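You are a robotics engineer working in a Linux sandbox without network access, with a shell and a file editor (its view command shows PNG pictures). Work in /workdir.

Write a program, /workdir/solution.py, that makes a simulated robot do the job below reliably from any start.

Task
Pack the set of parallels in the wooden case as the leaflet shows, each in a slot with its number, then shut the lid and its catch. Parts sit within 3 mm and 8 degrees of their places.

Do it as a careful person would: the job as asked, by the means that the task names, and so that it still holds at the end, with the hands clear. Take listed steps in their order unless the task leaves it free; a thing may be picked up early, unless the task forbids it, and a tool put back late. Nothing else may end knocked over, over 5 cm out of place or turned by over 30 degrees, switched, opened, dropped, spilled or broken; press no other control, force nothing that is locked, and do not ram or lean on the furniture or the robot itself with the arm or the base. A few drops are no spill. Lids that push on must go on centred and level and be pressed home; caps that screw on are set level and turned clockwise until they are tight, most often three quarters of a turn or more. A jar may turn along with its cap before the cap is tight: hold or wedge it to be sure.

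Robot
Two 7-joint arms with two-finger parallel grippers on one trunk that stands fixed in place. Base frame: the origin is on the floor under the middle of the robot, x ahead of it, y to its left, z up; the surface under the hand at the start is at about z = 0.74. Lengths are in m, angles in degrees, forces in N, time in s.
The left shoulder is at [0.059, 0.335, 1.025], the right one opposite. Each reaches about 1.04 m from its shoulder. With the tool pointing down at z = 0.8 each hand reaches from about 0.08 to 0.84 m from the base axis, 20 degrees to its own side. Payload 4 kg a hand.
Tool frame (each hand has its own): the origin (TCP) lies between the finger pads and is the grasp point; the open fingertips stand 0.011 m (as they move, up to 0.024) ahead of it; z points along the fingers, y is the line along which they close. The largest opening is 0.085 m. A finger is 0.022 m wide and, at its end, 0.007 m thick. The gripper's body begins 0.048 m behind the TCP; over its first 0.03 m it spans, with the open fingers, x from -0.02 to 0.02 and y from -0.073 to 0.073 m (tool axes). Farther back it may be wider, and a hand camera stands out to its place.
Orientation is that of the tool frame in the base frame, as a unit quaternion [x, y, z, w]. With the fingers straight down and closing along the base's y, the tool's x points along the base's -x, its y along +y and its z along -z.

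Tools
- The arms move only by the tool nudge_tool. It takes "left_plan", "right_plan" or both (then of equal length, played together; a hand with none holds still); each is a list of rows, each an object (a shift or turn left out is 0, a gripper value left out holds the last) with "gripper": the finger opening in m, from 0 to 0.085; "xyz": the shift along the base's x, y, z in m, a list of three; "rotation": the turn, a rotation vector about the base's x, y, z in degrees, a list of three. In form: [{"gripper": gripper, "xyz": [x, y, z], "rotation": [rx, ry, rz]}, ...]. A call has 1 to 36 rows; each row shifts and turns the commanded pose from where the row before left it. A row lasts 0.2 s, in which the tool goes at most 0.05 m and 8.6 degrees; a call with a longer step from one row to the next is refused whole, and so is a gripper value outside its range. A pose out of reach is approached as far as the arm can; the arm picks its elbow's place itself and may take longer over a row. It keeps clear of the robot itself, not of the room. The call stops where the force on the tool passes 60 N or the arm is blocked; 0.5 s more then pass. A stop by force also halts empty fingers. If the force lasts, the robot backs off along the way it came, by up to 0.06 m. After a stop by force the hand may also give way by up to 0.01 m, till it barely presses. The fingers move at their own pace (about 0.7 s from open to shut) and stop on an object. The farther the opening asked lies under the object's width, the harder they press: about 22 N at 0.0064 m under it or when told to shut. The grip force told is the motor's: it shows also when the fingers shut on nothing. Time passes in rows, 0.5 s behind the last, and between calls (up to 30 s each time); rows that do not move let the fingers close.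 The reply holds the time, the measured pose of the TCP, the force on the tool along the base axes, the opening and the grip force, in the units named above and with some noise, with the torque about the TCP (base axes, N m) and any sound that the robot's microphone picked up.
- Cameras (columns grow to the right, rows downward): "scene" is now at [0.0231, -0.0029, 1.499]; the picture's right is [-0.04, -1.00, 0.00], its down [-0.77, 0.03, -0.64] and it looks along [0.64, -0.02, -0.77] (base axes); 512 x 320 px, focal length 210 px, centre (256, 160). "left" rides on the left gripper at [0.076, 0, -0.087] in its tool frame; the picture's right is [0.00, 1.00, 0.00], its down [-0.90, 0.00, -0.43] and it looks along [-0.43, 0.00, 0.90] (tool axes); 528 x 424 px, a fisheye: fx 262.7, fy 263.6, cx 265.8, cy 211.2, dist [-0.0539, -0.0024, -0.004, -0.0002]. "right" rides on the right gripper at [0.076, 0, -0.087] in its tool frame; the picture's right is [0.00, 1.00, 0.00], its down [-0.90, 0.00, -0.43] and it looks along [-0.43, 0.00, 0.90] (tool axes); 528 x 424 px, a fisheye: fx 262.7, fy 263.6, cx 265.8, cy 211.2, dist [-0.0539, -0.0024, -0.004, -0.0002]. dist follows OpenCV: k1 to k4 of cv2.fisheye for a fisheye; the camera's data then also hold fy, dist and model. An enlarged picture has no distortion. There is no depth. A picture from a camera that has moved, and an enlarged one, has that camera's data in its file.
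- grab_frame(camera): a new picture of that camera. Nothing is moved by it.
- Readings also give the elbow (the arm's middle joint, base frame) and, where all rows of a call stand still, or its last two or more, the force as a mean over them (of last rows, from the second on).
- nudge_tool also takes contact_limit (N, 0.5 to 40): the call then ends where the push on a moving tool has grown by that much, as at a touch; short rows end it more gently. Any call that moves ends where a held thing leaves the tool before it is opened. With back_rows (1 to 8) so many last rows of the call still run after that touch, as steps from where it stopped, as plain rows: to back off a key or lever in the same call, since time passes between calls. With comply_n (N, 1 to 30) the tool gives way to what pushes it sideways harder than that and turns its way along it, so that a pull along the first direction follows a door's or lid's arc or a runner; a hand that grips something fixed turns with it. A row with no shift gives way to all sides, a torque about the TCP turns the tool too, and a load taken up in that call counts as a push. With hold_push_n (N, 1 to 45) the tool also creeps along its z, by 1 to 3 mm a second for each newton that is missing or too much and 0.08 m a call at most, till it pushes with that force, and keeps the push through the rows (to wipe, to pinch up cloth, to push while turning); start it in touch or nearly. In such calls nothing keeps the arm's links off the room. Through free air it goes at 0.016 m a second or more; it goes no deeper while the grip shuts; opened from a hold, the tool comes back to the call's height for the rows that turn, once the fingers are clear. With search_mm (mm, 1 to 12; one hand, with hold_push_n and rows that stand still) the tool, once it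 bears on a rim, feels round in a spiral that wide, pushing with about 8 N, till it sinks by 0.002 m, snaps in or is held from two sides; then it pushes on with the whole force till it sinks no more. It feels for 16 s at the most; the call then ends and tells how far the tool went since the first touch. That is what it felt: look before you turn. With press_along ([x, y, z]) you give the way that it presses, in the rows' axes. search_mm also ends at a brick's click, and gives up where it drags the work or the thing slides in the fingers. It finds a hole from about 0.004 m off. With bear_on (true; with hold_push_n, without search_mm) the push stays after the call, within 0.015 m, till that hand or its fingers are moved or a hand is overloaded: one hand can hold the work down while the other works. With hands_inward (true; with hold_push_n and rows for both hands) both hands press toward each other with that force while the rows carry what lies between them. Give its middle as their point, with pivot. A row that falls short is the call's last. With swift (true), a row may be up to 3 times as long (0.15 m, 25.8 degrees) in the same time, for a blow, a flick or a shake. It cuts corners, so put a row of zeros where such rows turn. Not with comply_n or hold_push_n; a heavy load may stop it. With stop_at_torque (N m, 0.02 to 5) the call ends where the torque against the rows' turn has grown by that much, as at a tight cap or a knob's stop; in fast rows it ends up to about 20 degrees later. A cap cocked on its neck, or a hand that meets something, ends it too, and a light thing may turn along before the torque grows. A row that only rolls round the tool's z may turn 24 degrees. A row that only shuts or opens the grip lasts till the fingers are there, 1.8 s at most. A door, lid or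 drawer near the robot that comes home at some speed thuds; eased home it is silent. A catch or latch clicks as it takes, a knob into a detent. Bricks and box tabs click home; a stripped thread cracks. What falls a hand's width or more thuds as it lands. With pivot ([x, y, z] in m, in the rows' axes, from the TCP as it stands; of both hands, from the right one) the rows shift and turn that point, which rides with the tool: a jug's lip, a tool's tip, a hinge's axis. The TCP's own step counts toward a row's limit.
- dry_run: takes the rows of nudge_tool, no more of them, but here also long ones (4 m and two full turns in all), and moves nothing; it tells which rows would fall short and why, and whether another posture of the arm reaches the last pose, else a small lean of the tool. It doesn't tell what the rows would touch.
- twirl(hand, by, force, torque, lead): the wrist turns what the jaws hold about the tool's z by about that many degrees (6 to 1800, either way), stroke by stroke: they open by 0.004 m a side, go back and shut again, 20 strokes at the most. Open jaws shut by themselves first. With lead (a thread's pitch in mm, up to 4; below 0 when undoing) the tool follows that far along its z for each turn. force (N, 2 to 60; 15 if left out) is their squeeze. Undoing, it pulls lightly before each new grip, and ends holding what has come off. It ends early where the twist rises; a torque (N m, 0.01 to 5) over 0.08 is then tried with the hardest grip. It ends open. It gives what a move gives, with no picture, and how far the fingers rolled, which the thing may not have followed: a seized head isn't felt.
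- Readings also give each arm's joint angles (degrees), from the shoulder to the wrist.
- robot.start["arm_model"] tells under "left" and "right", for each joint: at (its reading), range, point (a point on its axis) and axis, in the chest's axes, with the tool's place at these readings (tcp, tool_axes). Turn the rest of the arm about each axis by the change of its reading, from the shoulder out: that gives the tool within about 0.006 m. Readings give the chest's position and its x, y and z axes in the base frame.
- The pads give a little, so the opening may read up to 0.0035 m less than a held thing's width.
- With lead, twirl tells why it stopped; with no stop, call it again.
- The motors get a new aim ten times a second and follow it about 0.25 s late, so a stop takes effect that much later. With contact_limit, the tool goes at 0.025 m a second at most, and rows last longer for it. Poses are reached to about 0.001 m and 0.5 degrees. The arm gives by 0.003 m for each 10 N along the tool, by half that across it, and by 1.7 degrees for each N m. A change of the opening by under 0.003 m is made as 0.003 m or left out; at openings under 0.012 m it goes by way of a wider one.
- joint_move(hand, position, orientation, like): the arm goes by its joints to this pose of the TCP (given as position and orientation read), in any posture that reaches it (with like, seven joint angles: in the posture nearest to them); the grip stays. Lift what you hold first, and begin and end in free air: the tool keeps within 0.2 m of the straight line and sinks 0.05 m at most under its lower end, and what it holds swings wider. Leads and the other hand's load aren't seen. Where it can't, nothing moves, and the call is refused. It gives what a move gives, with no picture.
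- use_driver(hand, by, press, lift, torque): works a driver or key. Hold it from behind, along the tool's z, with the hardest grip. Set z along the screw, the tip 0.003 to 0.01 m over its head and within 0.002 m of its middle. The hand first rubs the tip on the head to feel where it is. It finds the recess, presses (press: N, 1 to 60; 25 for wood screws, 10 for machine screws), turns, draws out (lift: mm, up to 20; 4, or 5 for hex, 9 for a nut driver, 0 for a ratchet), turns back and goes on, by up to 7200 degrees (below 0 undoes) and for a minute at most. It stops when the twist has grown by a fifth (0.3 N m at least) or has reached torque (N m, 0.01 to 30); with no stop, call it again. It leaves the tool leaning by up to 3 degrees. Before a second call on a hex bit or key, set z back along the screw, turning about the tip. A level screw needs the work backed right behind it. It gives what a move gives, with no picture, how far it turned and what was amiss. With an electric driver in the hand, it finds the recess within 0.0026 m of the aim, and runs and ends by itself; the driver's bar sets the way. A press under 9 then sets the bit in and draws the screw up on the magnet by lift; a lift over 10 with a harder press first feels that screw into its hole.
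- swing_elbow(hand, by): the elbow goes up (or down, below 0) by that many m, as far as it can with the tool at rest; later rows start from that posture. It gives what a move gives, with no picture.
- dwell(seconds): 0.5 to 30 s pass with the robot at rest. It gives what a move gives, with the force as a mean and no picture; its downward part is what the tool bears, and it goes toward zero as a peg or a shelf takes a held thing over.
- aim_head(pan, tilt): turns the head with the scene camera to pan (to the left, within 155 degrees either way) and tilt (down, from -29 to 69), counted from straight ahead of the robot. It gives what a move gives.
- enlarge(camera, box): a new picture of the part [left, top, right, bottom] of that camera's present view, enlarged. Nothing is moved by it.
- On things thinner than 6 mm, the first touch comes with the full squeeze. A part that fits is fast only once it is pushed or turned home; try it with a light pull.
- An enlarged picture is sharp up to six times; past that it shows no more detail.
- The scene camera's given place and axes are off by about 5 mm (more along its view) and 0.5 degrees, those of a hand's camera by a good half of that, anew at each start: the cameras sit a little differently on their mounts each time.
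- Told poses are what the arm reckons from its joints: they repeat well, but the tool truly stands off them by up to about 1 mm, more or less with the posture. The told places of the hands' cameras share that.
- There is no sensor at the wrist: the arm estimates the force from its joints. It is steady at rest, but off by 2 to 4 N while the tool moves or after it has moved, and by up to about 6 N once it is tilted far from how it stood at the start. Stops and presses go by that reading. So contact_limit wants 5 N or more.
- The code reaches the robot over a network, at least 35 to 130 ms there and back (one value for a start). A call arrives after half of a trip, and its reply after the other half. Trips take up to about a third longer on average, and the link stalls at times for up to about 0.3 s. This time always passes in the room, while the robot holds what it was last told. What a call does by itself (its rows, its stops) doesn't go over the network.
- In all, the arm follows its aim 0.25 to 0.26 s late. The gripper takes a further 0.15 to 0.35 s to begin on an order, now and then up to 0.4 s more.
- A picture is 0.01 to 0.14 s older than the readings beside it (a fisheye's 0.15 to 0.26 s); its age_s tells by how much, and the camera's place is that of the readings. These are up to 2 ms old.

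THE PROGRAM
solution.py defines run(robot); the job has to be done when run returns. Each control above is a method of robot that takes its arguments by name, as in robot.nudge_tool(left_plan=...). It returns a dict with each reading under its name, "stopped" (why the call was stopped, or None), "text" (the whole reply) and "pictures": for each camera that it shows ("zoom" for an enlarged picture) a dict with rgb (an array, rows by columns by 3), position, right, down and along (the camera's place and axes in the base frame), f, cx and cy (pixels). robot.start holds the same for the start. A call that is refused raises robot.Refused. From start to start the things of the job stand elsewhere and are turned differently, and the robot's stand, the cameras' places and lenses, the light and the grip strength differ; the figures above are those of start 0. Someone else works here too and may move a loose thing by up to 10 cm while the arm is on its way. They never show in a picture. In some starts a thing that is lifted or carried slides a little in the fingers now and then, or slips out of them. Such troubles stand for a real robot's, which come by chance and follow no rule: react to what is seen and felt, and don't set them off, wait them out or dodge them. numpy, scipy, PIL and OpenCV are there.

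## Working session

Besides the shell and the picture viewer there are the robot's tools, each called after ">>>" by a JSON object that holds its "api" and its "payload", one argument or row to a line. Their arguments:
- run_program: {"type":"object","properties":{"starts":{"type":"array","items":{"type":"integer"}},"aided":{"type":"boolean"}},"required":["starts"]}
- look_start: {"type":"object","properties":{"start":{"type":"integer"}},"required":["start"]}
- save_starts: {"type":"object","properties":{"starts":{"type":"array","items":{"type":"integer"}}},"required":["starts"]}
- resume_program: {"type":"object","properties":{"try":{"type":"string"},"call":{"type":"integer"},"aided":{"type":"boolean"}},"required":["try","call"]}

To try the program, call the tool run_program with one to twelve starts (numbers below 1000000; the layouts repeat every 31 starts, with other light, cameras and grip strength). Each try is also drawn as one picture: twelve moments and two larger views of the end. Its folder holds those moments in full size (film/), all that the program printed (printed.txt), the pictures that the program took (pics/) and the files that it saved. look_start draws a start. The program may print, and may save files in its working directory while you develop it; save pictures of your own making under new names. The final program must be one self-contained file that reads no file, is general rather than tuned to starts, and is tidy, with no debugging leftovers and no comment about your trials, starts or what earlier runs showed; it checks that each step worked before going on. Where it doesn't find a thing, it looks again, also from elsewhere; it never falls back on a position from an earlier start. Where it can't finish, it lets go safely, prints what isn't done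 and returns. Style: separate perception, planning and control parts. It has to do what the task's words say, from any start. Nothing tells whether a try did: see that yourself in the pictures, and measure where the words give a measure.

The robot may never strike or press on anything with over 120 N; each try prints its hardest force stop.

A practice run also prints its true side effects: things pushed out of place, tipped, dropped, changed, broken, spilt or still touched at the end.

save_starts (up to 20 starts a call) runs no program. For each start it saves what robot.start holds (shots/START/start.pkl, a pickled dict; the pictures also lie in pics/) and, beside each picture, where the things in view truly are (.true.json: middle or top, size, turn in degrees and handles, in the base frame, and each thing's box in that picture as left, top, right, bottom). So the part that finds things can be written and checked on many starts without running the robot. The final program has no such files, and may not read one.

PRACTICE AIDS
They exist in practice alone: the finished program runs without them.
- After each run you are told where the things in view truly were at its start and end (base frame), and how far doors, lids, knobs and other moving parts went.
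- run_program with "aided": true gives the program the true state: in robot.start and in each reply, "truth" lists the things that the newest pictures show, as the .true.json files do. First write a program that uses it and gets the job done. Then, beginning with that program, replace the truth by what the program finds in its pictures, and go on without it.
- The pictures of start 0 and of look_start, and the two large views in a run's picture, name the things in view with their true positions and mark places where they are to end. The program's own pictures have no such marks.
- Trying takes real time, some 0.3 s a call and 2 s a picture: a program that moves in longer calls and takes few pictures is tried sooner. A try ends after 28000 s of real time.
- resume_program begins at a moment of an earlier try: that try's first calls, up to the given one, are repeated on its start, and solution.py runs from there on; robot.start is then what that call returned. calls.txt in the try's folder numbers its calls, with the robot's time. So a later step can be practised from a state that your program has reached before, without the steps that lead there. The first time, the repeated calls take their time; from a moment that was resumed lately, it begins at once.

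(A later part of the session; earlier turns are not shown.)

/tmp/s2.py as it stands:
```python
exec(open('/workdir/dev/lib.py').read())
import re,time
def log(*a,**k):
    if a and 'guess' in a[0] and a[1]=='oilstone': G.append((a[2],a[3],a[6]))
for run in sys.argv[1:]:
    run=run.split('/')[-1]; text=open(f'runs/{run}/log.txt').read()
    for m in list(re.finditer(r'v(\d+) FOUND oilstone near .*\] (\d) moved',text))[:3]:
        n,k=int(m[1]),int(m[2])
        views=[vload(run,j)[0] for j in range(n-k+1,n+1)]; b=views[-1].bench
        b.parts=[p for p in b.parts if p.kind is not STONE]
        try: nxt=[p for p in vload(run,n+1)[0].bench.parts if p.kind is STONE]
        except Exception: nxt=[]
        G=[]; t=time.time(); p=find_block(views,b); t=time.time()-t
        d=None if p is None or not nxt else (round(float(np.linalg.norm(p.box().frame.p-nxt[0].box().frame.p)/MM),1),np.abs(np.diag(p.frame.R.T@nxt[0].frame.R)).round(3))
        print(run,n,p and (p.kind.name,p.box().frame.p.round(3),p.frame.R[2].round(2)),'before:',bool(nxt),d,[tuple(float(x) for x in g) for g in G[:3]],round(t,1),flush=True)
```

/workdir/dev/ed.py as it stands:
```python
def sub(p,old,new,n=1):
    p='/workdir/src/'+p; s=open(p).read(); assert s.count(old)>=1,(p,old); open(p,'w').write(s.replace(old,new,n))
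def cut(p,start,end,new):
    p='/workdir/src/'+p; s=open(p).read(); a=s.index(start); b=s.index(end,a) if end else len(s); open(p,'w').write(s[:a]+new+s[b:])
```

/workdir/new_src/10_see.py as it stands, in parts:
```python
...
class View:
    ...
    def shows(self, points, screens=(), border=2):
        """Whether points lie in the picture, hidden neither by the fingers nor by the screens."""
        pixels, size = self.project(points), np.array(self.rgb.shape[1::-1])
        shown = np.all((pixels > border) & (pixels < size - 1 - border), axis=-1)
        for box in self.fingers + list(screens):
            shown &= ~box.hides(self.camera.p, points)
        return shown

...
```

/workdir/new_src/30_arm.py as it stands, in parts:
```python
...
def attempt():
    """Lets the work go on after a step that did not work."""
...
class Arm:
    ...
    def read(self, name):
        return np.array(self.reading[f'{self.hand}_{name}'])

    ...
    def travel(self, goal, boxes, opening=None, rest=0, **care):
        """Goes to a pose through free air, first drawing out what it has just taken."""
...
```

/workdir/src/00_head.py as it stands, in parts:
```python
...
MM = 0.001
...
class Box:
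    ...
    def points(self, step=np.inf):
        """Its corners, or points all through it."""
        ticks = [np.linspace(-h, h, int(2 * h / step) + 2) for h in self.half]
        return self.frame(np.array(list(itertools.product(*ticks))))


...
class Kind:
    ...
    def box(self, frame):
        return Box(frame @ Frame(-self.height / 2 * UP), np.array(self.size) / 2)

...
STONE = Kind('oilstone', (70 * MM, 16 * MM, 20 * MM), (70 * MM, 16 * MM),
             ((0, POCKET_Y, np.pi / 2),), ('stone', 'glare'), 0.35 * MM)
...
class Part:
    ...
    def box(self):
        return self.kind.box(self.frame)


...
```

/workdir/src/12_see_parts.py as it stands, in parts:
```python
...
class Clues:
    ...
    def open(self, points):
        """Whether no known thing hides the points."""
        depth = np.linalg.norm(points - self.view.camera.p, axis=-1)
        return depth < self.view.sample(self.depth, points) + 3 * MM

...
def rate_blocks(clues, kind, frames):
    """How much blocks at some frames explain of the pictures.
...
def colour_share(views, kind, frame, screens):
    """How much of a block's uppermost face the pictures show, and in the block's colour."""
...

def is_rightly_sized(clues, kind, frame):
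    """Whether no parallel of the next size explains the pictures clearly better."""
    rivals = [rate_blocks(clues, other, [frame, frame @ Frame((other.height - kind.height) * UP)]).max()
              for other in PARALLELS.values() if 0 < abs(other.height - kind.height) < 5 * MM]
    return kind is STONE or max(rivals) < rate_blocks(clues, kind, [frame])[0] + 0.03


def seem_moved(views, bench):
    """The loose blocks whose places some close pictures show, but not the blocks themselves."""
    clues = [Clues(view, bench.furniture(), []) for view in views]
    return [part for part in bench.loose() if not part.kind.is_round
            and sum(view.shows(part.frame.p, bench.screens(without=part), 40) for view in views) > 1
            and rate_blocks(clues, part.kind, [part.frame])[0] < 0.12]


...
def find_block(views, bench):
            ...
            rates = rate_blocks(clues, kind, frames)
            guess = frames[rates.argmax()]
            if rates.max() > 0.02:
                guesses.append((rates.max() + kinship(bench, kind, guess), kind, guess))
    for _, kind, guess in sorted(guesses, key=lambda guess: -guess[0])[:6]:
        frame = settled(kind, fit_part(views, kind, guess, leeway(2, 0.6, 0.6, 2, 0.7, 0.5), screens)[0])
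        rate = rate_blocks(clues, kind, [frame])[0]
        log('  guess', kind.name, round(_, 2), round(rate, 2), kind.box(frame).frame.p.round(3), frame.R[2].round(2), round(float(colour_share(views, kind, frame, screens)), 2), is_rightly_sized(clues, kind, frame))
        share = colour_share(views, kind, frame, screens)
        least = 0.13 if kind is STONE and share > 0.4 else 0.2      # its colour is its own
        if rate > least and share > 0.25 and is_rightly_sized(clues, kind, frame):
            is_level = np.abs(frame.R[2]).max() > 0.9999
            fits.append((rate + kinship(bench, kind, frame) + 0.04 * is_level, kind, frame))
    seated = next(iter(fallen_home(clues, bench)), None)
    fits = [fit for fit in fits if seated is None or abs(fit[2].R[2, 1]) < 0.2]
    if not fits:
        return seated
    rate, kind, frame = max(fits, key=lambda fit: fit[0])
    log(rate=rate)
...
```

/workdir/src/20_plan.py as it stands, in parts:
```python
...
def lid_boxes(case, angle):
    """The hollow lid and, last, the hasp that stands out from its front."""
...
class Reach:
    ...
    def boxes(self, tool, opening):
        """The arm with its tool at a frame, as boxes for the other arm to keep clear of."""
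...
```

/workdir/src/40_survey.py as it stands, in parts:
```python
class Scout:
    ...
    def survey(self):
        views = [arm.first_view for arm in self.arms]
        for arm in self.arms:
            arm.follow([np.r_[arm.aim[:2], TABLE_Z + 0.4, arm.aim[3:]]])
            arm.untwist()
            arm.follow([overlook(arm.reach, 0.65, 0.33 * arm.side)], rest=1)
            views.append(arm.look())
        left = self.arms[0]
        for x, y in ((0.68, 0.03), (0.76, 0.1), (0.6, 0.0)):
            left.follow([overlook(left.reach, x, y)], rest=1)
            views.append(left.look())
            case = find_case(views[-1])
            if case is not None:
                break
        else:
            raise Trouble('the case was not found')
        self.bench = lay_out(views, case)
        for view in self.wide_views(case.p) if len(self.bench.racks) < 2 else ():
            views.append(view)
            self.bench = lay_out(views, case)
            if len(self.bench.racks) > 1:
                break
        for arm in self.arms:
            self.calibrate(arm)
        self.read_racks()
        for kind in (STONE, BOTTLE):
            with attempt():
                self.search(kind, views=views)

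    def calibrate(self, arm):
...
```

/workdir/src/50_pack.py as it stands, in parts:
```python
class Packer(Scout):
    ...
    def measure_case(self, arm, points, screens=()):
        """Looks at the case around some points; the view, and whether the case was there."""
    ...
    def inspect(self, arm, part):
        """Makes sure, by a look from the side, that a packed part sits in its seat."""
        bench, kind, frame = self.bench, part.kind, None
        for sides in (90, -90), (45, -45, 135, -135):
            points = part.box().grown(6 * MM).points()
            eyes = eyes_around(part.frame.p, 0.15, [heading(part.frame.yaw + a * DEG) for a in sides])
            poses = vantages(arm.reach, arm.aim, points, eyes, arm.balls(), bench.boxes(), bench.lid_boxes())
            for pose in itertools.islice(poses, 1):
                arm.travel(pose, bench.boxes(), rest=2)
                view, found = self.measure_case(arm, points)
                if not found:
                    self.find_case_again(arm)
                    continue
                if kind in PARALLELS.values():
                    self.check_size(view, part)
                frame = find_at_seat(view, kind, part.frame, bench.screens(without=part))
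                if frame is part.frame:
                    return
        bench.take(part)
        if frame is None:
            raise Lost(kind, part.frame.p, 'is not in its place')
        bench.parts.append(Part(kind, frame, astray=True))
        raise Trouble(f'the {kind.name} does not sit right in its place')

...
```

```bash
cd /workdir && export OMP_NUM_THREADS=1 && python3 - <<'EOF'
exec(open('dev/ed.py').read())
sub('12_see_parts.py','''        share = colour_share(views, kind, frame, screens)
        least = 0.13 if kind is STONE and share > 0.4 else 0.2      # its colour is its own
        if rate > least and share > 0.25 and is_rightly_sized(clues, kind, frame):''','''        if (rate > least_rate(views, kind, frame, bench) and is_rightly_sized(clues, kind, frame)
                and colour_share(views, kind, frame, screens) > 0.25):''')
sub('12_see_parts.py','''def is_rightly_sized(''','''def least_rate(views, kind, frame, bench):
    """How well a block must rate to be believed; the oilstone, with a colour of its own, may be half hidden."""
    shown = np.mean([view.shows(kind.box(frame).points(8 * MM), bench.lid_boxes()) for view in views])
    return 0.2 * max(shown, 0.6) if kind is STONE else 0.2


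def is_rightly_sized(''')
sub('12_see_parts.py','''            and rate_blocks(clues, part.kind, [part.frame])[0] < 0.12]''','''            and rate_blocks(clues, part.kind, [part.frame])[0] < 0.12]''')
sub('50_pack.py','''                arm.travel(pose, bench.boxes(), rest=2)
                view, found = self.measure_case(arm, points)''','''                with attempt():
                    arm.travel(pose, bench.boxes(), rest=2)
                view, found = self.measure_case(arm, points)''')
EOF
sed -i 's/G.append((a\[2\],a\[3\],a\[6\]))/G.append((a[2],a[3],a[6]))/' /tmp/s2.py
(python3 /tmp/s2.py runs/049_* runs/047_* > /tmp/a.txt 2>&1 & python3 /tmp/s2.py runs/046_* runs/042_* runs/045_* > /tmp/b.txt 2>&1; wait); cat /tmp/a.txt /tmp/b.txt | sed 's/array//g; s/oilstone//' | cut -c1-200
```

```text
049_start113 14 ('', ([ 0.594, -0.138,  0.75 ]), ([-0.,  0.,  1.])) before: False None [(0.2, 0.2, 0.59), (0.19, 0.2, 0.58), (0.08, 0.08, 0.24)] 3.0
049_start144 15 ('', ([ 0.595, -0.138,  0.75 ]), ([-0.,  0.,  1.])) before: False None [(0.24, 0.26, 0.65), (0.23, 0.27, 0.63), (0.1, 0.23, 0.64)] 3.9
049_start175 14 ('', ([ 0.596, -0.138,  0.75 ]), ([-0., -0.,  1.])) before: False None [(0.17, 0.18, 0.76), (0.03, 0.01, 0.18), (0.02, -0.0, 0.24)] 2.7
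049_start175 18 None before: False None [] 2.5
049_start20 14 ('', ([ 0.595, -0.138,  0.75 ]), ([-0.,  0.,  1.])) before: False None [(0.29, 0.27, 0.76), (0.29, 0.29, 0.81), (0.11, 0.04, 0.25)] 3.1
049_start206 14 ('', ([ 0.597, -0.139,  0.75 ]), ([0., 0., 1.])) before: False None [(0.22, 0.22, 0.57), (0.17, 0.21, 0.55), (0.13, 0.22, 0.57)] 2.8
049_start361 14 ('', ([ 0.595, -0.139,  0.75 ]), ([-0., -0.,  1.])) before: False None [(0.21, 0.22, 0.57), (0.03, 0.03, 0.0), (0.03, 0.03, 0.04)] 2.5
049_start361 18 None before: False None [] 2.9
049_start51 15 ('', ([ 0.595, -0.138,  0.75 ]), ([-0.,  0.,  1.])) before: False None [(0.22, 0.23, 0.63), (0.13, 0.24, 0.65), (0.08, 0.22, 0.65)] 3.7
049_start82 14 ('', ([ 0.596, -0.138,  0.75 ]), ([-0.,  0.,  1.])) before: False None [(0.21, 0.22, 0.65)] 2.4
049_start82 18 None before: False None [] 3.0
047_start339 15 ('', ([ 0.613, -0.35 ,  0.75 ]), ([0., 0., 1.])) before: True (0.0, ([1., 1., 1.])) [(0.42, 0.44, 0.81), (0.39, 0.44, 0.81), (0.38, 0.44, 0.81)] 6.3
047_start340 15 ('', ([ 0.84 , -0.199,  0.75 ]), ([0., 0., 1.])) before: True (0.0, ([1., 1., 1.])) [(0.4, 0.42, 0.9), (0.4, 0.42, 0.88), (0.36, 0.42, 0.87)] 4.8
047_start340 29 ('', ([0.671, 0.359, 0.75 ]), ([ 0., -0.,  1.])) before: True (0.0, ([1., 1., 1.])) [(0.42, 0.42, 0.87), (0.36, 0.42, 0.87), (0.33, 0.42, 0.87)] 5.2
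047_start340 33 ('', ([0.671, 0.359, 0.75 ]), ([ 0., -0.,  1.])) before: True (0.0, ([1., 1., 1.])) [(0.41, 0.46, 0.85), (0.39, 0.46, 0.85), (0.37, 0.46, 0.85)] 5.6
047_start341 15 ('', ([ 0.865, -0.175,  0.75 ]), ([0., 0., 1.])) before: True (0.0, ([1., 1., 1.])) [(0.41, 0.41, 0.87), (0.35, 0.42, 0.85), (0.35, 0.42, 0.86)] 4.5
047_start341 31 ('', ([ 0.868, -0.236,  0.75 ]), ([-0., -0.,  1.])) before: True (0.3, ([1., 1., 1.])) [(0.34, 0.38, 0.86), (0.34, 0.38, 0.87), (0.29, 0.38, 0.86)] 4.1
047_start342 15 ('', ([ 0.594, -0.397,  0.75 ]), ([-0.,  0.,  1.])) before: True (2.8, ([1., 1., 1.])) [(0.38, 0.42, 0.8), (0.25, 0.31, 0.79), (0.2, 0.2, 0.83)] 5.0
047_start342 19 ('', ([ 0.595, -0.397,  0.75 ]), ([-0.,  0.,  1.])) before: True (0.0, ([1., 1., 1.])) [(0.38, 0.38, 0.73), (0.38, 0.37, 0.71), (0.35, 0.38, 0.71)] 5.0
047_start343 15 ('', ([ 0.62 , -0.358,  0.75 ]), ([0., 0., 1.])) before: True (0.0, ([1., 1., 1.])) [(0.43, 0.43, 0.84), (0.4, 0.43, 0.84), (0.36, 0.43, 0.84)] 5.2
047_start344 15 ('', ([ 0.501, -0.336,  0.75 ]), ([-0.,  0.,  1.])) before: True (0.1, ([1., 1., 1.])) [(0.39, 0.39, 0.79), (0.39, 0.39, 0.79), (0.39, 0.39, 0.8)] 5.3
047_start345 15 ('', ([ 0.49 , -0.114,  0.75 ]), ([-0., -0.,  1.])) before: True (0.0, ([1., 1., 1.])) [(0.31, 0.34, 0.85), (0.3, 0.34, 0.83), (0.25, 0.34, 0.83)] 4.6
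047_start346 15 ('', ([ 0.61 , -0.297,  0.75 ]), ([ 0., -0.,  1.])) before: True (0.2, ([1., 1., 1.])) [(0.42, 0.42, 0.83), (0.42, 0.41, 0.8), (0.4, 0.42, 0.81)] 5.5
047_start347 15 ('', ([ 0.65 , -0.365,  0.75 ]), ([-0., -0.,  1.])) before: True (0.0, ([1., 1., 1.])) [(0.4, 0.39, 0.83), (0.38, 0.39, 0.83), (0.37, 0.39, 0.83)] 5.2
047_start348 15 ('', ([ 0.706, -0.354,  0.75 ]), ([-0.,  0.,  1.])) before: True (0.2, ([1., 1., 1.])) [(0.36, 0.36, 0.83), (0.33, 0.36, 0.81), (0.33, 0.36, 0.82)] 4.8
047_start348 19 ('', ([ 0.705, -0.353,  0.75 ]), ([-0.,  0.,  1.])) before: True (1.1, ([1., 1., 1.])) [(0.3, 0.3, 0.74), (0.29, 0.3, 0.75), (0.28, 0.3, 0.74)] 4.4
047_start349 15 ('', ([ 0.848, -0.338,  0.75 ]), ([-0., -0.,  1.])) before: True (0.5, ([1., 1., 1.])) [(0.33, 0.35, 0.88), (0.33, 0.33, 0.81), (0.32, 0.33, 0.92)] 4.4
047_start349 27 ('', ([ 0.774, -0.381,  0.75 ]), ([-0.,  0.,  1.])) before: True (0.0, ([1., 1., 1.])) [(0.33, 0.34, 0.88), (0.33, 0.35, 0.89), (0.32, 0.35, 0.91)] 4.9
047_start350 15 ('', ([ 0.822, -0.281,  0.75 ]), ([ 0., -0.,  1.])) before: True (0.2, ([1., 1., 1.])) [(0.43, 0.38, 0.79), (0.4, 0.39, 0.79), (0.4, 0.4, 0.8)] 4.4
046_start327 15 ('', ([ 0.65, -0.28,  0.75]), ([-0.,  0.,  1.])) before: True (0.0, ([1., 1., 1.])) [(0.42, 0.45, 0.74), (0.36, 0.45, 0.74), (0.34, 0.45, 0.73)] 5.9
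046_start327 28 ('', ([ 0.654, -0.285,  0.75 ]), ([ 0., -0.,  1.])) before: True (0.0, ([1., 1., 1.])) [(0.41, 0.44, 0.8), (0.41, 0.43, 0.8), (0.35, 0.44, 0.8)] 6.4
046_start328 15 ('', ([ 0.627, -0.415,  0.75 ]), ([-0., -0.,  1.])) before: True (0.0, ([1., 1., 1.])) [(0.4, 0.4, 0.86), (0.38, 0.4, 0.86), (0.37, 0.4, 0.85)] 5.1
046_start329 15 ('', ([ 0.766, -0.394,  0.75 ]), ([ 0., -0.,  1.])) before: True (0.0, ([1., 1., 1.])) [(0.36, 0.4, 0.86), (0.36, 0.4, 0.87), (0.33, 0.4, 0.87)] 4.9
046_start330 15 ('', ([ 0.596, -0.139,  0.75 ]), ([ 0., -0.,  1.])) before: True (0.1, ([1., 1., 1.])) [(0.2, 0.22, 0.67), (0.19, 0.22, 0.67), (0.1, 0.19, 0.68)] 3.7
046_start331 15 ('', ([ 0.878, -0.21 ,  0.75 ]), ([0., 0., 1.])) before: True (0.0, ([1., 1., 1.])) [(0.38, 0.4, 0.9), (0.37, 0.4, 0.9), (0.28, 0.4, 0.9)] 4.6
046_start332 15 ('', ([ 0.768, -0.32 ,  0.75 ]), ([-0.,  0.,  1.])) before: True (0.0, ([1., 1., 1.])) [(0.36, 0.36, 0.8), (0.35, 0.37, 0.81), (0.34, 0.36, 0.83)] 5.0
046_start333 15 ('', ([ 0.78 , -0.328,  0.75 ]), ([-0.,  0.,  1.])) before: True (0.0, ([1., 1., 1.])) [(0.35, 0.4, 0.8), (0.34, 0.4, 0.8), (0.33, 0.4, 0.8)] 4.7
046_start334 15 ('', ([ 0.501, -0.388,  0.75 ]), ([-0.,  0.,  1.])) before: True (0.2, ([1., 1., 1.])) [(0.44, 0.45, 0.78), (0.38, 0.44, 0.79), (0.37, 0.45, 0.78)] 5.1
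046_start335 15 ('', ([ 0.86 , -0.264,  0.75 ]), ([0., 0., 1.])) before: True (0.3, ([1., 1., 1.])) [(0.36, 0.41, 0.8), (0.35, 0.4, 0.81), (0.34, 0.41, 0.79)] 4.7
046_start336 15 ('', ([ 0.677, -0.388,  0.75 ]), ([-0., -0.,  1.])) before: True (0.0, ([1., 1., 1.])) [(0.4, 0.39, 0.87), (0.38, 0.39, 0.87), (0.38, 0.39, 0.87)] 4.7
046_start337 15 ('', ([ 0.757, -0.12 ,  0.75 ]), ([ 0., -0.,  1.])) before: True (0.0, ([1., 1., 1.])) [(0.37, 0.38, 0.83), (0.36, 0.38, 0.84), (0.35, 0.38, 0.81)] 4.8
046_start338 15 ('', ([ 0.495, -0.23 ,  0.75 ]), ([-0., -0.,  1.])) before: True (0.0, ([1., 1., 1.])) [(0.38, 0.43, 0.89), (0.33, 0.44, 0.89), (0.31, 0.43, 0.88)] 5.4
042_start315 13 ('', ([ 0.609, -0.298,  0.75 ]), ([-0., -0.,  1.])) before: True (0.1, ([1., 1., 1.])) [(0.39, 0.39, 0.85), (0.38, 0.38, 0.84), (0.37, 0.39, 0.84)] 5.3
042_start315 26 ('', ([ 0.538, -0.326,  0.75 ]), ([-0., -0.,  1.])) before: True (0.2, ([1., 1., 1.])) [(0.43, 0.43, 0.84), (0.43, 0.41, 0.8), (0.39, 0.4, 0.89)] 4.9
042_start315 30 ('', ([ 0.538, -0.327,  0.75 ]), ([ 0., -0.,  1.])) before: True (0.0, ([1., 1., 1.])) [(0.38, 0.39, 0.86), (0.38, 0.39, 0.86), (0.38, 0.39, 0.86)] 5.0
042_start316 13 ('', ([ 0.651, -0.364,  0.75 ]), ([0., 0., 1.])) before: True (0.0, ([1., 1., 1.])) [(0.36, 0.36, 0.92), (0.36, 0.36, 0.92), (0.3, 0.36, 0.92)] 4.9
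042_start317 13 ('', ([ 0.707, -0.353,  0.75 ]), ([-0., -0.,  1.])) before: True (0.0, ([1., 1., 1.])) [(0.36, 0.36, 0.86), (0.31, 0.36, 0.85), (0.3, 0.36, 0.86)] 5.0
042_start317 17 ('', ([ 0.707, -0.353,  0.75 ]), ([-0., -0.,  1.])) before: True (0.6, ([1., 1., 1.])) [(0.23, 0.26, 0.64), (0.21, 0.26, 0.63), (0.19, 0.26, 0.64)] 4.3
042_start318 13 ('', ([ 0.848, -0.339,  0.75 ]), ([-0.,  0.,  1.])) before: True (0.1, ([1., 1., 1.])) [(0.37, 0.37, 0.87), (0.36, 0.38, 0.89), (0.35, 0.39, 0.92)] 4.4
042_start318 36 ('', ([ 0.772, -0.382,  0.75 ]), ([0., 0., 1.])) before: True (0.3, ([1., 1., 1.])) [(0.41, 0.4, 0.84), (0.4, 0.4, 0.84), (0.37, 0.41, 0.85)] 4.6
042_start319 13 ('', ([ 0.821, -0.284,  0.75 ]), ([0., 0., 1.])) before: True (0.0, ([1., 1., 1.])) [(0.39, 0.41, 0.77), (0.38, 0.41, 0.76), (0.37, 0.41, 0.78)] 4.0
042_start320 13 ('', ([ 0.506, -0.345,  0.75 ]), ([0., 0., 1.])) before: True (0.0, ([1., 1., 1.])) [(0.37, 0.39, 0.75), (0.36, 0.39, 0.75), (0.32, 0.38, 0.75)] 4.8
042_start320 17 ('', ([ 0.507, -0.345,  0.75 ]), ([0., 0., 1.])) before: True (0.8, ([1., 1., 1.])) [(0.39, 0.39, 0.77), (0.38, 0.39, 0.75), (0.37, 0.39, 0.78)] 4.9
042_start321 13 ('', ([ 0.517, -0.298,  0.75 ]), ([ 0., -0.,  1.])) before: True (0.0, ([1., 1., 1.])) [(0.41, 0.44, 0.72), (0.4, 0.44, 0.71), (0.35, 0.44, 0.71)] 4.9
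042_start321 35 ('', ([ 0.576, -0.302,  0.75 ]), ([-0.,  0.,  1.])) before: True (0.1, ([1., 1., 1.])) [(0.43, 0.46, 0.78), (0.4, 0.45, 0.77), (0.35, 0.46, 0.77)] 4.8
042_start321 39 ('', ([ 0.576, -0.302,  0.75 ]), ([0., 0., 1.])) before: True (0.0, ([1., 1., 1.])) [(0.37, 0.42, 0.78), (0.36, 0.43, 0.78), (0.34, 0.42, 0.78)] 4.8
042_start322 13 ('', ([ 0.633, -0.338,  0.75 ]), ([0., 0., 1.])) before: True (0.0, ([1., 1., 1.])) [(0.45, 0.43, 0.8), (0.42, 0.43, 0.81), (0.4, 0.43, 0.8)] 5.1
042_start322 30 None before: True None [(0.15, 0.16, 0.85), (0.12, 0.08, 0.81), (0.1, 0.08, 0.81)] 5.5
042_start322 34 None before: True None [(0.2, 0.2, 0.86), (0.19, 0.19, 0.85), (0.17, 0.2, 0.84)] 5.4
042_start323 13 ('', ([ 0.474, -0.378,  0.75 ]), ([-0.,  0.,  1.])) before: True (0.0, ([1., 1., 1.])) [(0.39, 0.39, 0.79), (0.39, 0.39, 0.79), (0.36, 0.39, 0.77)] 5.3
042_start323 17 ('', ([ 0.474, -0.378,  0.75 ]), ([ 0., -0.,  1.])) before: True (0.8, ([1., 1., 1.])) [(0.26, 0.26, 0.48), (0.25, 0.25, 0.52), (0.22, 0.22, 0.45)] 4.2
042_start324 13 ('', ([ 0.675, -0.374,  0.75 ]), ([-0.,  0.,  1.])) before: True (0.0, ([1., 1., 1.])) [(0.44, 0.44, 0.83), (0.44, 0.44, 0.83), (0.44, 0.44, 0.83)] 4.7
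042_start325 13 ('', ([ 0.453, -0.208,  0.75 ]), ([-0., -0.,  1.])) before: True (0.4, ([1., 1., 1.])) [(0.35, 0.36, 0.89), (0.34, 0.35, 0.86), (0.33, 0.35, 0.86)] 6.0
042_start326 13 ('', ([ 0.539, -0.329,  0.75 ]), ([ 0., -0.,  1.])) before: True (0.0, ([1., 1., 1.])) [(0.32, 0.37, 0.84), (0.27, 0.38, 0.86), (0.27, 0.37, 0.85)] 5.5
045_start321 15 ('', ([ 0.517, -0.298,  0.75 ]), ([ 0., -0.,  1.])) before: True (0.0, ([1., 1., 1.])) [(0.39, 0.41, 0.76), (0.34, 0.41, 0.76), (0.33, 0.4, 0.76)] 5.2
045_start321 28 ('', ([ 0.898, -0.126,  0.748]), ([-0.,  1., -0.])) before: True (0.0, ([1., 1., 1.])) [(0.33, 0.33, 0.72), (0.32, 0.33, 0.72), (0.3, 0.33, 0.72)] 4.5
045_start321 32 ('', ([ 0.897, -0.126,  0.748]), ([0., 1., 0.])) before: False None [(0.37, 0.38, 0.73), (0.36, 0.34, 0.73), (0.35, 0.37, 0.73)] 4.2
045_start9 15 ('', ([ 0.821, -0.283,  0.75 ]), ([ 0., -0.,  1.])) before: True (0.1, ([1., 1., 1.])) [(0.36, 0.37, 0.84), (0.36, 0.37, 0.85), (0.31, 0.37, 0.84)] 4.1
```

```bash
cd /workdir && md5sum solution.py final/*.py && ls src old_src_047 && diff -r src old_src_047
```

```text
dec72a34b463cf47720ee7859cf3e127  solution.py
dec72a34b463cf47720ee7859cf3e127  final/solution.py
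a4853a263e6a147f85046048a5357bed  final/solution_039.py
dec72a34b463cf47720ee7859cf3e127  final/solution_048.py
old_src_047:
00_head.py
10_see.py
12_see_parts.py
20_plan.py
22_plan_moves.py
24_plan_case.py
30_arm.py
40_survey.py
50_pack.py
60_close.py

src:
00_head.py
10_see.py
12_see_parts.py
20_plan.py
22_plan_moves.py
24_plan_case.py
30_arm.py
40_survey.py
50_pack.py
60_close.py
diff -r src/12_see_parts.py old_src_047/12_see_parts.py
372,386d371
< def flat_frames(views, kind, bench):
<     """Frames in which a block may lie flat on the bench, about where two pictures have its colour."""
<     screens, top = bench.screens() + [case_box(bench.case)], bench.top
<     patch = Patch(Frame(np.r_[top.frame.p[:2], TABLE_Z + kind.height / 2]), top.half[:2] + 45 * MM, 1.5 * MM)
<     votes = sum(view.sample(blanked(view, view.mask(kind.colours), screens), patch.points) > 0.5
<                 for view in views)
<     lies = [Frame(kind.height * UP), Frame(np.r_[0, -kind.height, kind.size[1]] / 2, turn([np.pi / 2, 0, 0]))]
<     for blob in blobs(votes > 1, 150):
<         middle, length, _ = footprint(patch.points[blob])
<         if 0.4 < length / kind.size[0] < 1.3:
<             foot, slide = middle.shifted(-kind.height / 2 * UP), abs(kind.size[0] - length) / 2 + 5 * MM
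<             yield [foot @ Frame.level(x, y * MM, 0.0, yaw * DEG) @ lie for x, y, yaw, lie in itertools.product(
<                 np.arange(-slide, slide, 2 * MM), range(-4, 5), (-3, -1.5, 0, 1.5, 3), lies)]
< 
< 
453,458d437
< def least_rate(views, kind, frame, bench):
<     """How well a block must rate to be believed; the oilstone, with a colour of its own, may be half hidden."""
<     shown = np.mean([view.shows(kind.box(frame).points(8 * MM), bench.lid_boxes()) for view in views])
<     return 0.2 * max(shown, 0.6) if kind is STONE else 0.2
< 
< 
515d493
<         groups += flat_frames(views, kind, bench) if kind is STONE else []
525,526c503,504
<         if (rate > least_rate(views, kind, frame, bench) and is_rightly_sized(clues, kind, frame)
<                 and colour_share(views, kind, frame, screens) > 0.25):
---
>         if (rate > 0.2 and colour_share(views, kind, frame, screens) > 0.25
>                 and is_rightly_sized(clues, kind, frame)):
diff -r src/50_pack.py old_src_047/50_pack.py
148,149c148
<                 with attempt():
<                     arm.travel(pose, bench.boxes(), rest=2)
---
>                 arm.travel(pose, bench.boxes(), rest=2)
```

```bash
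cd /workdir; cat /tmp/s2.py
```

```text
exec(open('/workdir/dev/lib.py').read())
import re,time
def log(*a,**k):
    if a and 'guess' in a[0] and a[1]=='oilstone': G.append((a[2],a[3],a[6]))
for run in sys.argv[1:]:
    run=run.split('/')[-1]; text=open(f'runs/{run}/log.txt').read()
    for m in list(re.finditer(r'v(\d+) FOUND oilstone near .*\] (\d) moved',text))[:3]:
        n,k=int(m[1]),int(m[2])
        views=[vload(run,j)[0] for j in range(n-k+1,n+1)]; b=views[-1].bench
        b.parts=[p for p in b.parts if p.kind is not STONE]
        try: nxt=[p for p in vload(run,n+1)[0].bench.parts if p.kind is STONE]
        except Exception: nxt=[]
        G=[]; t=time.time(); p=find_block(views,b); t=time.time()-t
        d=None if p is None or not nxt else (round(float(np.linalg.norm(p.box().frame.p-nxt[0].box().frame.p)/MM),1),np.abs(np.diag(p.frame.R.T@nxt[0].frame.R)).round(3))
        print(run,n,p and (p.kind.name,p.box().frame.p.round(3),p.frame.R[2].round(2)),'before:',bool(nxt),d,[tuple(float(x) for x in g) for g in G[:3]],round(t,1),flush=True)
```

```bash
cd /workdir && export OMP_NUM_THREADS=1 && cat dev/lib.py | head -30; sed -n 365,390p src/12_see_parts.py; sed -n 450,540p src/12_see_parts.py; awk 'length>112{print FILENAME": "FNR": "length}' src/*.py | head
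```

```text
import sys,json,glob,pickle,cv2,numpy as np
np.set_printoptions(precision=4,suppress=True,linewidth=200)
for f in sorted(glob.glob('/workdir/src/*.py')): exec(compile(open(f).read(),f,'exec'))
def pic(path):
    path=path[:-4] if path.endswith('.png') else path
    d=json.load(open(path+'.json')); d={k:(np.array(v) if isinstance(v,list) else v) for k,v in d.items()}
    d['rgb']=cv2.imread(path+'.png')[:,:,::-1].copy(); return d
def draw_box(im,view,box,col=(0,0,255),s=1):
    c=np.array(list(itertools.product(*[(-h,h) for h in box.half])))
    for i in range(8):
        for j in range(i):
            if (c[i]!=c[j]).sum()==1:
                u=(view.project(box.frame(np.linspace(c[i],c[j],12)))+0.5)*s-0.5
                cv2.polylines(im,[(u*16).astype(np.int32)],False,col,1,cv2.LINE_AA,4)
def bgr(view,s=1): return cv2.resize(view.rgb[:,:,::-1].copy(),None,fx=s,fy=s,interpolation=cv2.INTER_CUBIC)
def log(*a,**k):
    if 'fit' in k: globals()['DEBUG']=k['fit']
def show(frame):
    return None if frame is None else np.r_[frame.p / MM, Rotation.from_matrix(frame.R).as_rotvec(degrees=True)].round(2).tolist()
def pngs(run): return [f for f in sorted(glob.glob(f'/workdir/runs/{run}/pics/*.png'),key=lambda f:int(f.split('/')[-1].split('_')[0])) if not f.split('/')[-1].startswith('000')]
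def vload(run,n):
    """view number n of a run as the program had it: (view, tool)"""
    meta,hand,tool,mount,tint,*more=pickle.load(open(f'/workdir/runs/{run}/v{n:03d}.pkl','rb')); tool=Frame(*tool)
    axes=np.array([meta['right'],meta['down'],meta['along']]).T@CAMERA_AXES.T
    p={**meta,'rgb':cv2.imread(pngs(run)[n-1])[:,:,::-1].copy(),'position':tool.p+axes@CAMERA_PLACE}
    v=View(p,Frame(*mount),tint,finger_boxes(tool,more[0] if more else 0.085)); v.bench=v.load=None
    if more and more[1]:
        d=more[1]; racks=[Frame(*r) for r in d['racks']]
        v.bench=Bench(Box(Frame(d['top'][0]),d['top'][1]),racks,[Box(Frame(p,R),h) for p,R,h in d.get('leaflets',[])],Frame(*d['case']),[Part(KINDS[k],Frame(p,R),s) for k,p,R,s in d['parts']],d['lid'])
    if more and more[2]: v.load=Part(KINDS[more[2][0]],Frame(*more[2][1:]))
def nudged_frames(part):
    """Frames in which an upright part may be after a knock: slid along or tipped sideways."""
    foot = part.frame(-part.kind.height * UP)
    return [part.frame.turned(roll * DEG * part.frame.R[:, 0], foot).shifted(slide * MM * part.frame.R[:, 0])
            for roll in np.arange(-24, 24.1, 1.5) for slide in range(-20, 21, 4)]


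def flat_frames(views, kind, bench):
    """Frames in which a block may lie flat on the bench, about where two pictures have its colour."""
    screens, top = bench.screens() + [case_box(bench.case)], bench.top
    patch = Patch(Frame(np.r_[top.frame.p[:2], TABLE_Z + kind.height / 2]), top.half[:2] + 45 * MM, 1.5 * MM)
    votes = sum(view.sample(blanked(view, view.mask(kind.colours), screens), patch.points) > 0.5
                for view in views)
    lies = [Frame(kind.height * UP), Frame(np.r_[0, -kind.height, kind.size[1]] / 2, turn([np.pi / 2, 0, 0]))]
    for blob in blobs(votes > 1, 150):
        middle, length, _ = footprint(patch.points[blob])
        if 0.4 < length / kind.size[0] < 1.3:
            foot, slide = middle.shifted(-kind.height / 2 * UP), abs(kind.size[0] - length) / 2 + 5 * MM
            yield [foot @ Frame.level(x, y * MM, 0.0, yaw * DEG) @ lie for x, y, yaw, lie in itertools.product(
                np.arange(-slide, slide, 2 * MM), range(-4, 5), (-3, -1.5, 0, 1.5, 3), lies)]


def bottle_guesses(views, near, screens):
    """Frames in which the pictures may show the oil bottle, by its red cap and amber body."""
    def carve(colours, middle, half):
        masks = [blanked(view, view.mask(colours), screens) for view in views]
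    return settled(BOTTLE, frame) if clear > 0.33 else None


def least_rate(views, kind, frame, bench):
    """How well a block must rate to be believed; the oilstone, with a colour of its own, may be half hidden."""
    shown = np.mean([view.shows(kind.box(frame).points(8 * MM), bench.lid_boxes()) for view in views])
    return 0.2 * max(shown, 0.6) if kind is STONE else 0.2


def is_rightly_sized(clues, kind, frame):
    """Whether no parallel of the next size explains the pictures clearly better."""
    rivals = [rate_blocks(clues, other, [frame, frame @ Frame((other.height - kind.height) * UP)]).max()
              for other in PARALLELS.values() if 0 < abs(other.height - kind.height) < 5 * MM]
    return kind is STONE or max(rivals) < rate_blocks(clues, kind, [frame])[0] + 0.03


def seem_moved(views, bench):
    """The loose blocks whose places some close pictures show, but not the blocks themselves."""
    clues = [Clues(view, bench.furniture(), []) for view in views]
    return [part for part in bench.loose() if not part.kind.is_round
            and sum(view.shows(part.frame.p, bench.screens(without=part), 40) for view in views) > 1
            and rate_blocks(clues, part.kind, [part.frame])[0] < 0.12]


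def seen_leans(views, bench):
    """Each packed parallel with its frame in some close pictures: upright, or tipped in its slot."""
    clues = [Clues(view, bench.furniture(), []) for view in views]
    for part in bench.packed(*PARALLELS.values()):
        seat = bench.case @ part.kind.seat(part.seat)
        frames = [seat, tipped(part.kind, seat, -1), tipped(part.kind, seat, 1)]
        yield part, frames[np.argmax(rate_blocks(clues, part.kind, frames) + [0.05, 0, 0])]


def fallen_home(clues, bench):
    """The blocks that the bench lacks and that show in their seats."""
    parts = [Part(kind, bench.case @ kind.seat(seat))
             for kind in bench.missing() for seat in bench.free_seats(kind)]
    return [part for part in parts if rate_blocks(clues, part.kind, [part.frame])[0] > 0.2]


def kinship(bench, kind, frame):
    """A bonus for a block about where one of its kind was, and a penalty where another lost one was.

    A parallel in a groove looks like a lower one on the groove's edge, so their past must tell.
    """
    middle = kind.box(frame).frame.p
    before = {part.kind for part in bench.former if part.box().distance(middle) < 8 * MM
              and np.abs(np.diag(part.frame.R.T @ frame.R)).min() > np.cos(30 * DEG)}
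    return 0.1 if kind in before else -0.1 * bool(before & set(bench.missing()))


def find_block(views, bench):
    """A block that the bench lacks and some close pictures show, or None.

    A seated parallel also looks like one that leans, with the edge of a slot for its own.
    """
    solids, floors, screens = bench.boxes(), bench.boxes(sunk=RECESS_DEPTH), bench.screens()
    clues = [Clues(view, bench.furniture(), bench.parts) for view in views]
    edges, guesses, fits = cache(partial(free_edges, clues, solids=solids)), [], []
    for kind in bench.missing()[:4]:
        groups = [resting_frames(edge, run, kind, solids, floors)
                  for run in ((0,) if kind is STONE else (0, 2))
                  for edge in edges(kind.size[run], kind.colours)]
        groups += [nudged_frames(part) for part in bench.former
                   if part.kind is kind and any(view.shows(part.frame.p) for view in views)]
        groups += flat_frames(views, kind, bench) if kind is STONE else []
        for frames in filter(None, groups):
            rates = rate_blocks(clues, kind, frames)
            guess = frames[rates.argmax()]
            if rates.max() > 0.02:
                guesses.append((rates.max() + kinship(bench, kind, guess), kind, guess))
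    for _, kind, guess in sorted(guesses, key=lambda guess: -guess[0])[:6]:
        frame = settled(kind, fit_part(views, kind, guess, leeway(2, 0.6, 0.6, 2, 0.7, 0.5), screens)[0])
        rate = rate_blocks(clues, kind, [frame])[0]
        log('  guess', kind.name, round(_, 2), round(rate, 2), kind.box(frame).frame.p.round(3), frame.R[2].round(2), round(float(colour_share(views, kind, frame, screens)), 2), is_rightly_sized(clues, kind, frame))
        if (rate > least_rate(views, kind, frame, bench) and is_rightly_sized(clues, kind, frame)
                and colour_share(views, kind, frame, screens) > 0.25):
            is_level = np.abs(frame.R[2]).max() > 0.9999
            fits.append((rate + kinship(bench, kind, frame) + 0.04 * is_level, kind, frame))
    seated = next(iter(fallen_home(clues, bench)), None)
    fits = [fit for fit in fits if seated is None or abs(fit[2].R[2, 1]) < 0.2]
    if not fits:
        return seated
    rate, kind, frame = max(fits, key=lambda fit: fit[0])
    log(rate=rate)
    ways, lying = (frame, flipped(kind, frame)), kind is not STONE and abs(frame.R[2, 2]) < 0.9
    return Part(kind, max(ways, key=lambda way: ink_under_top(views, kind, way) if lying else way.R[2, 2]))


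src/12_see_parts.py: 204: 139
src/12_see_parts.py: 524: 215
src/22_plan_moves.py: 131: 136
src/24_plan_case.py: 39: 149
src/40_survey.py: 102: 137
src/40_survey.py: 200: 118
src/50_pack.py: 18: 151
src/50_pack.py: 78: 119
src/50_pack.py: 204: 178
src/60_close.py: 25: 180
```

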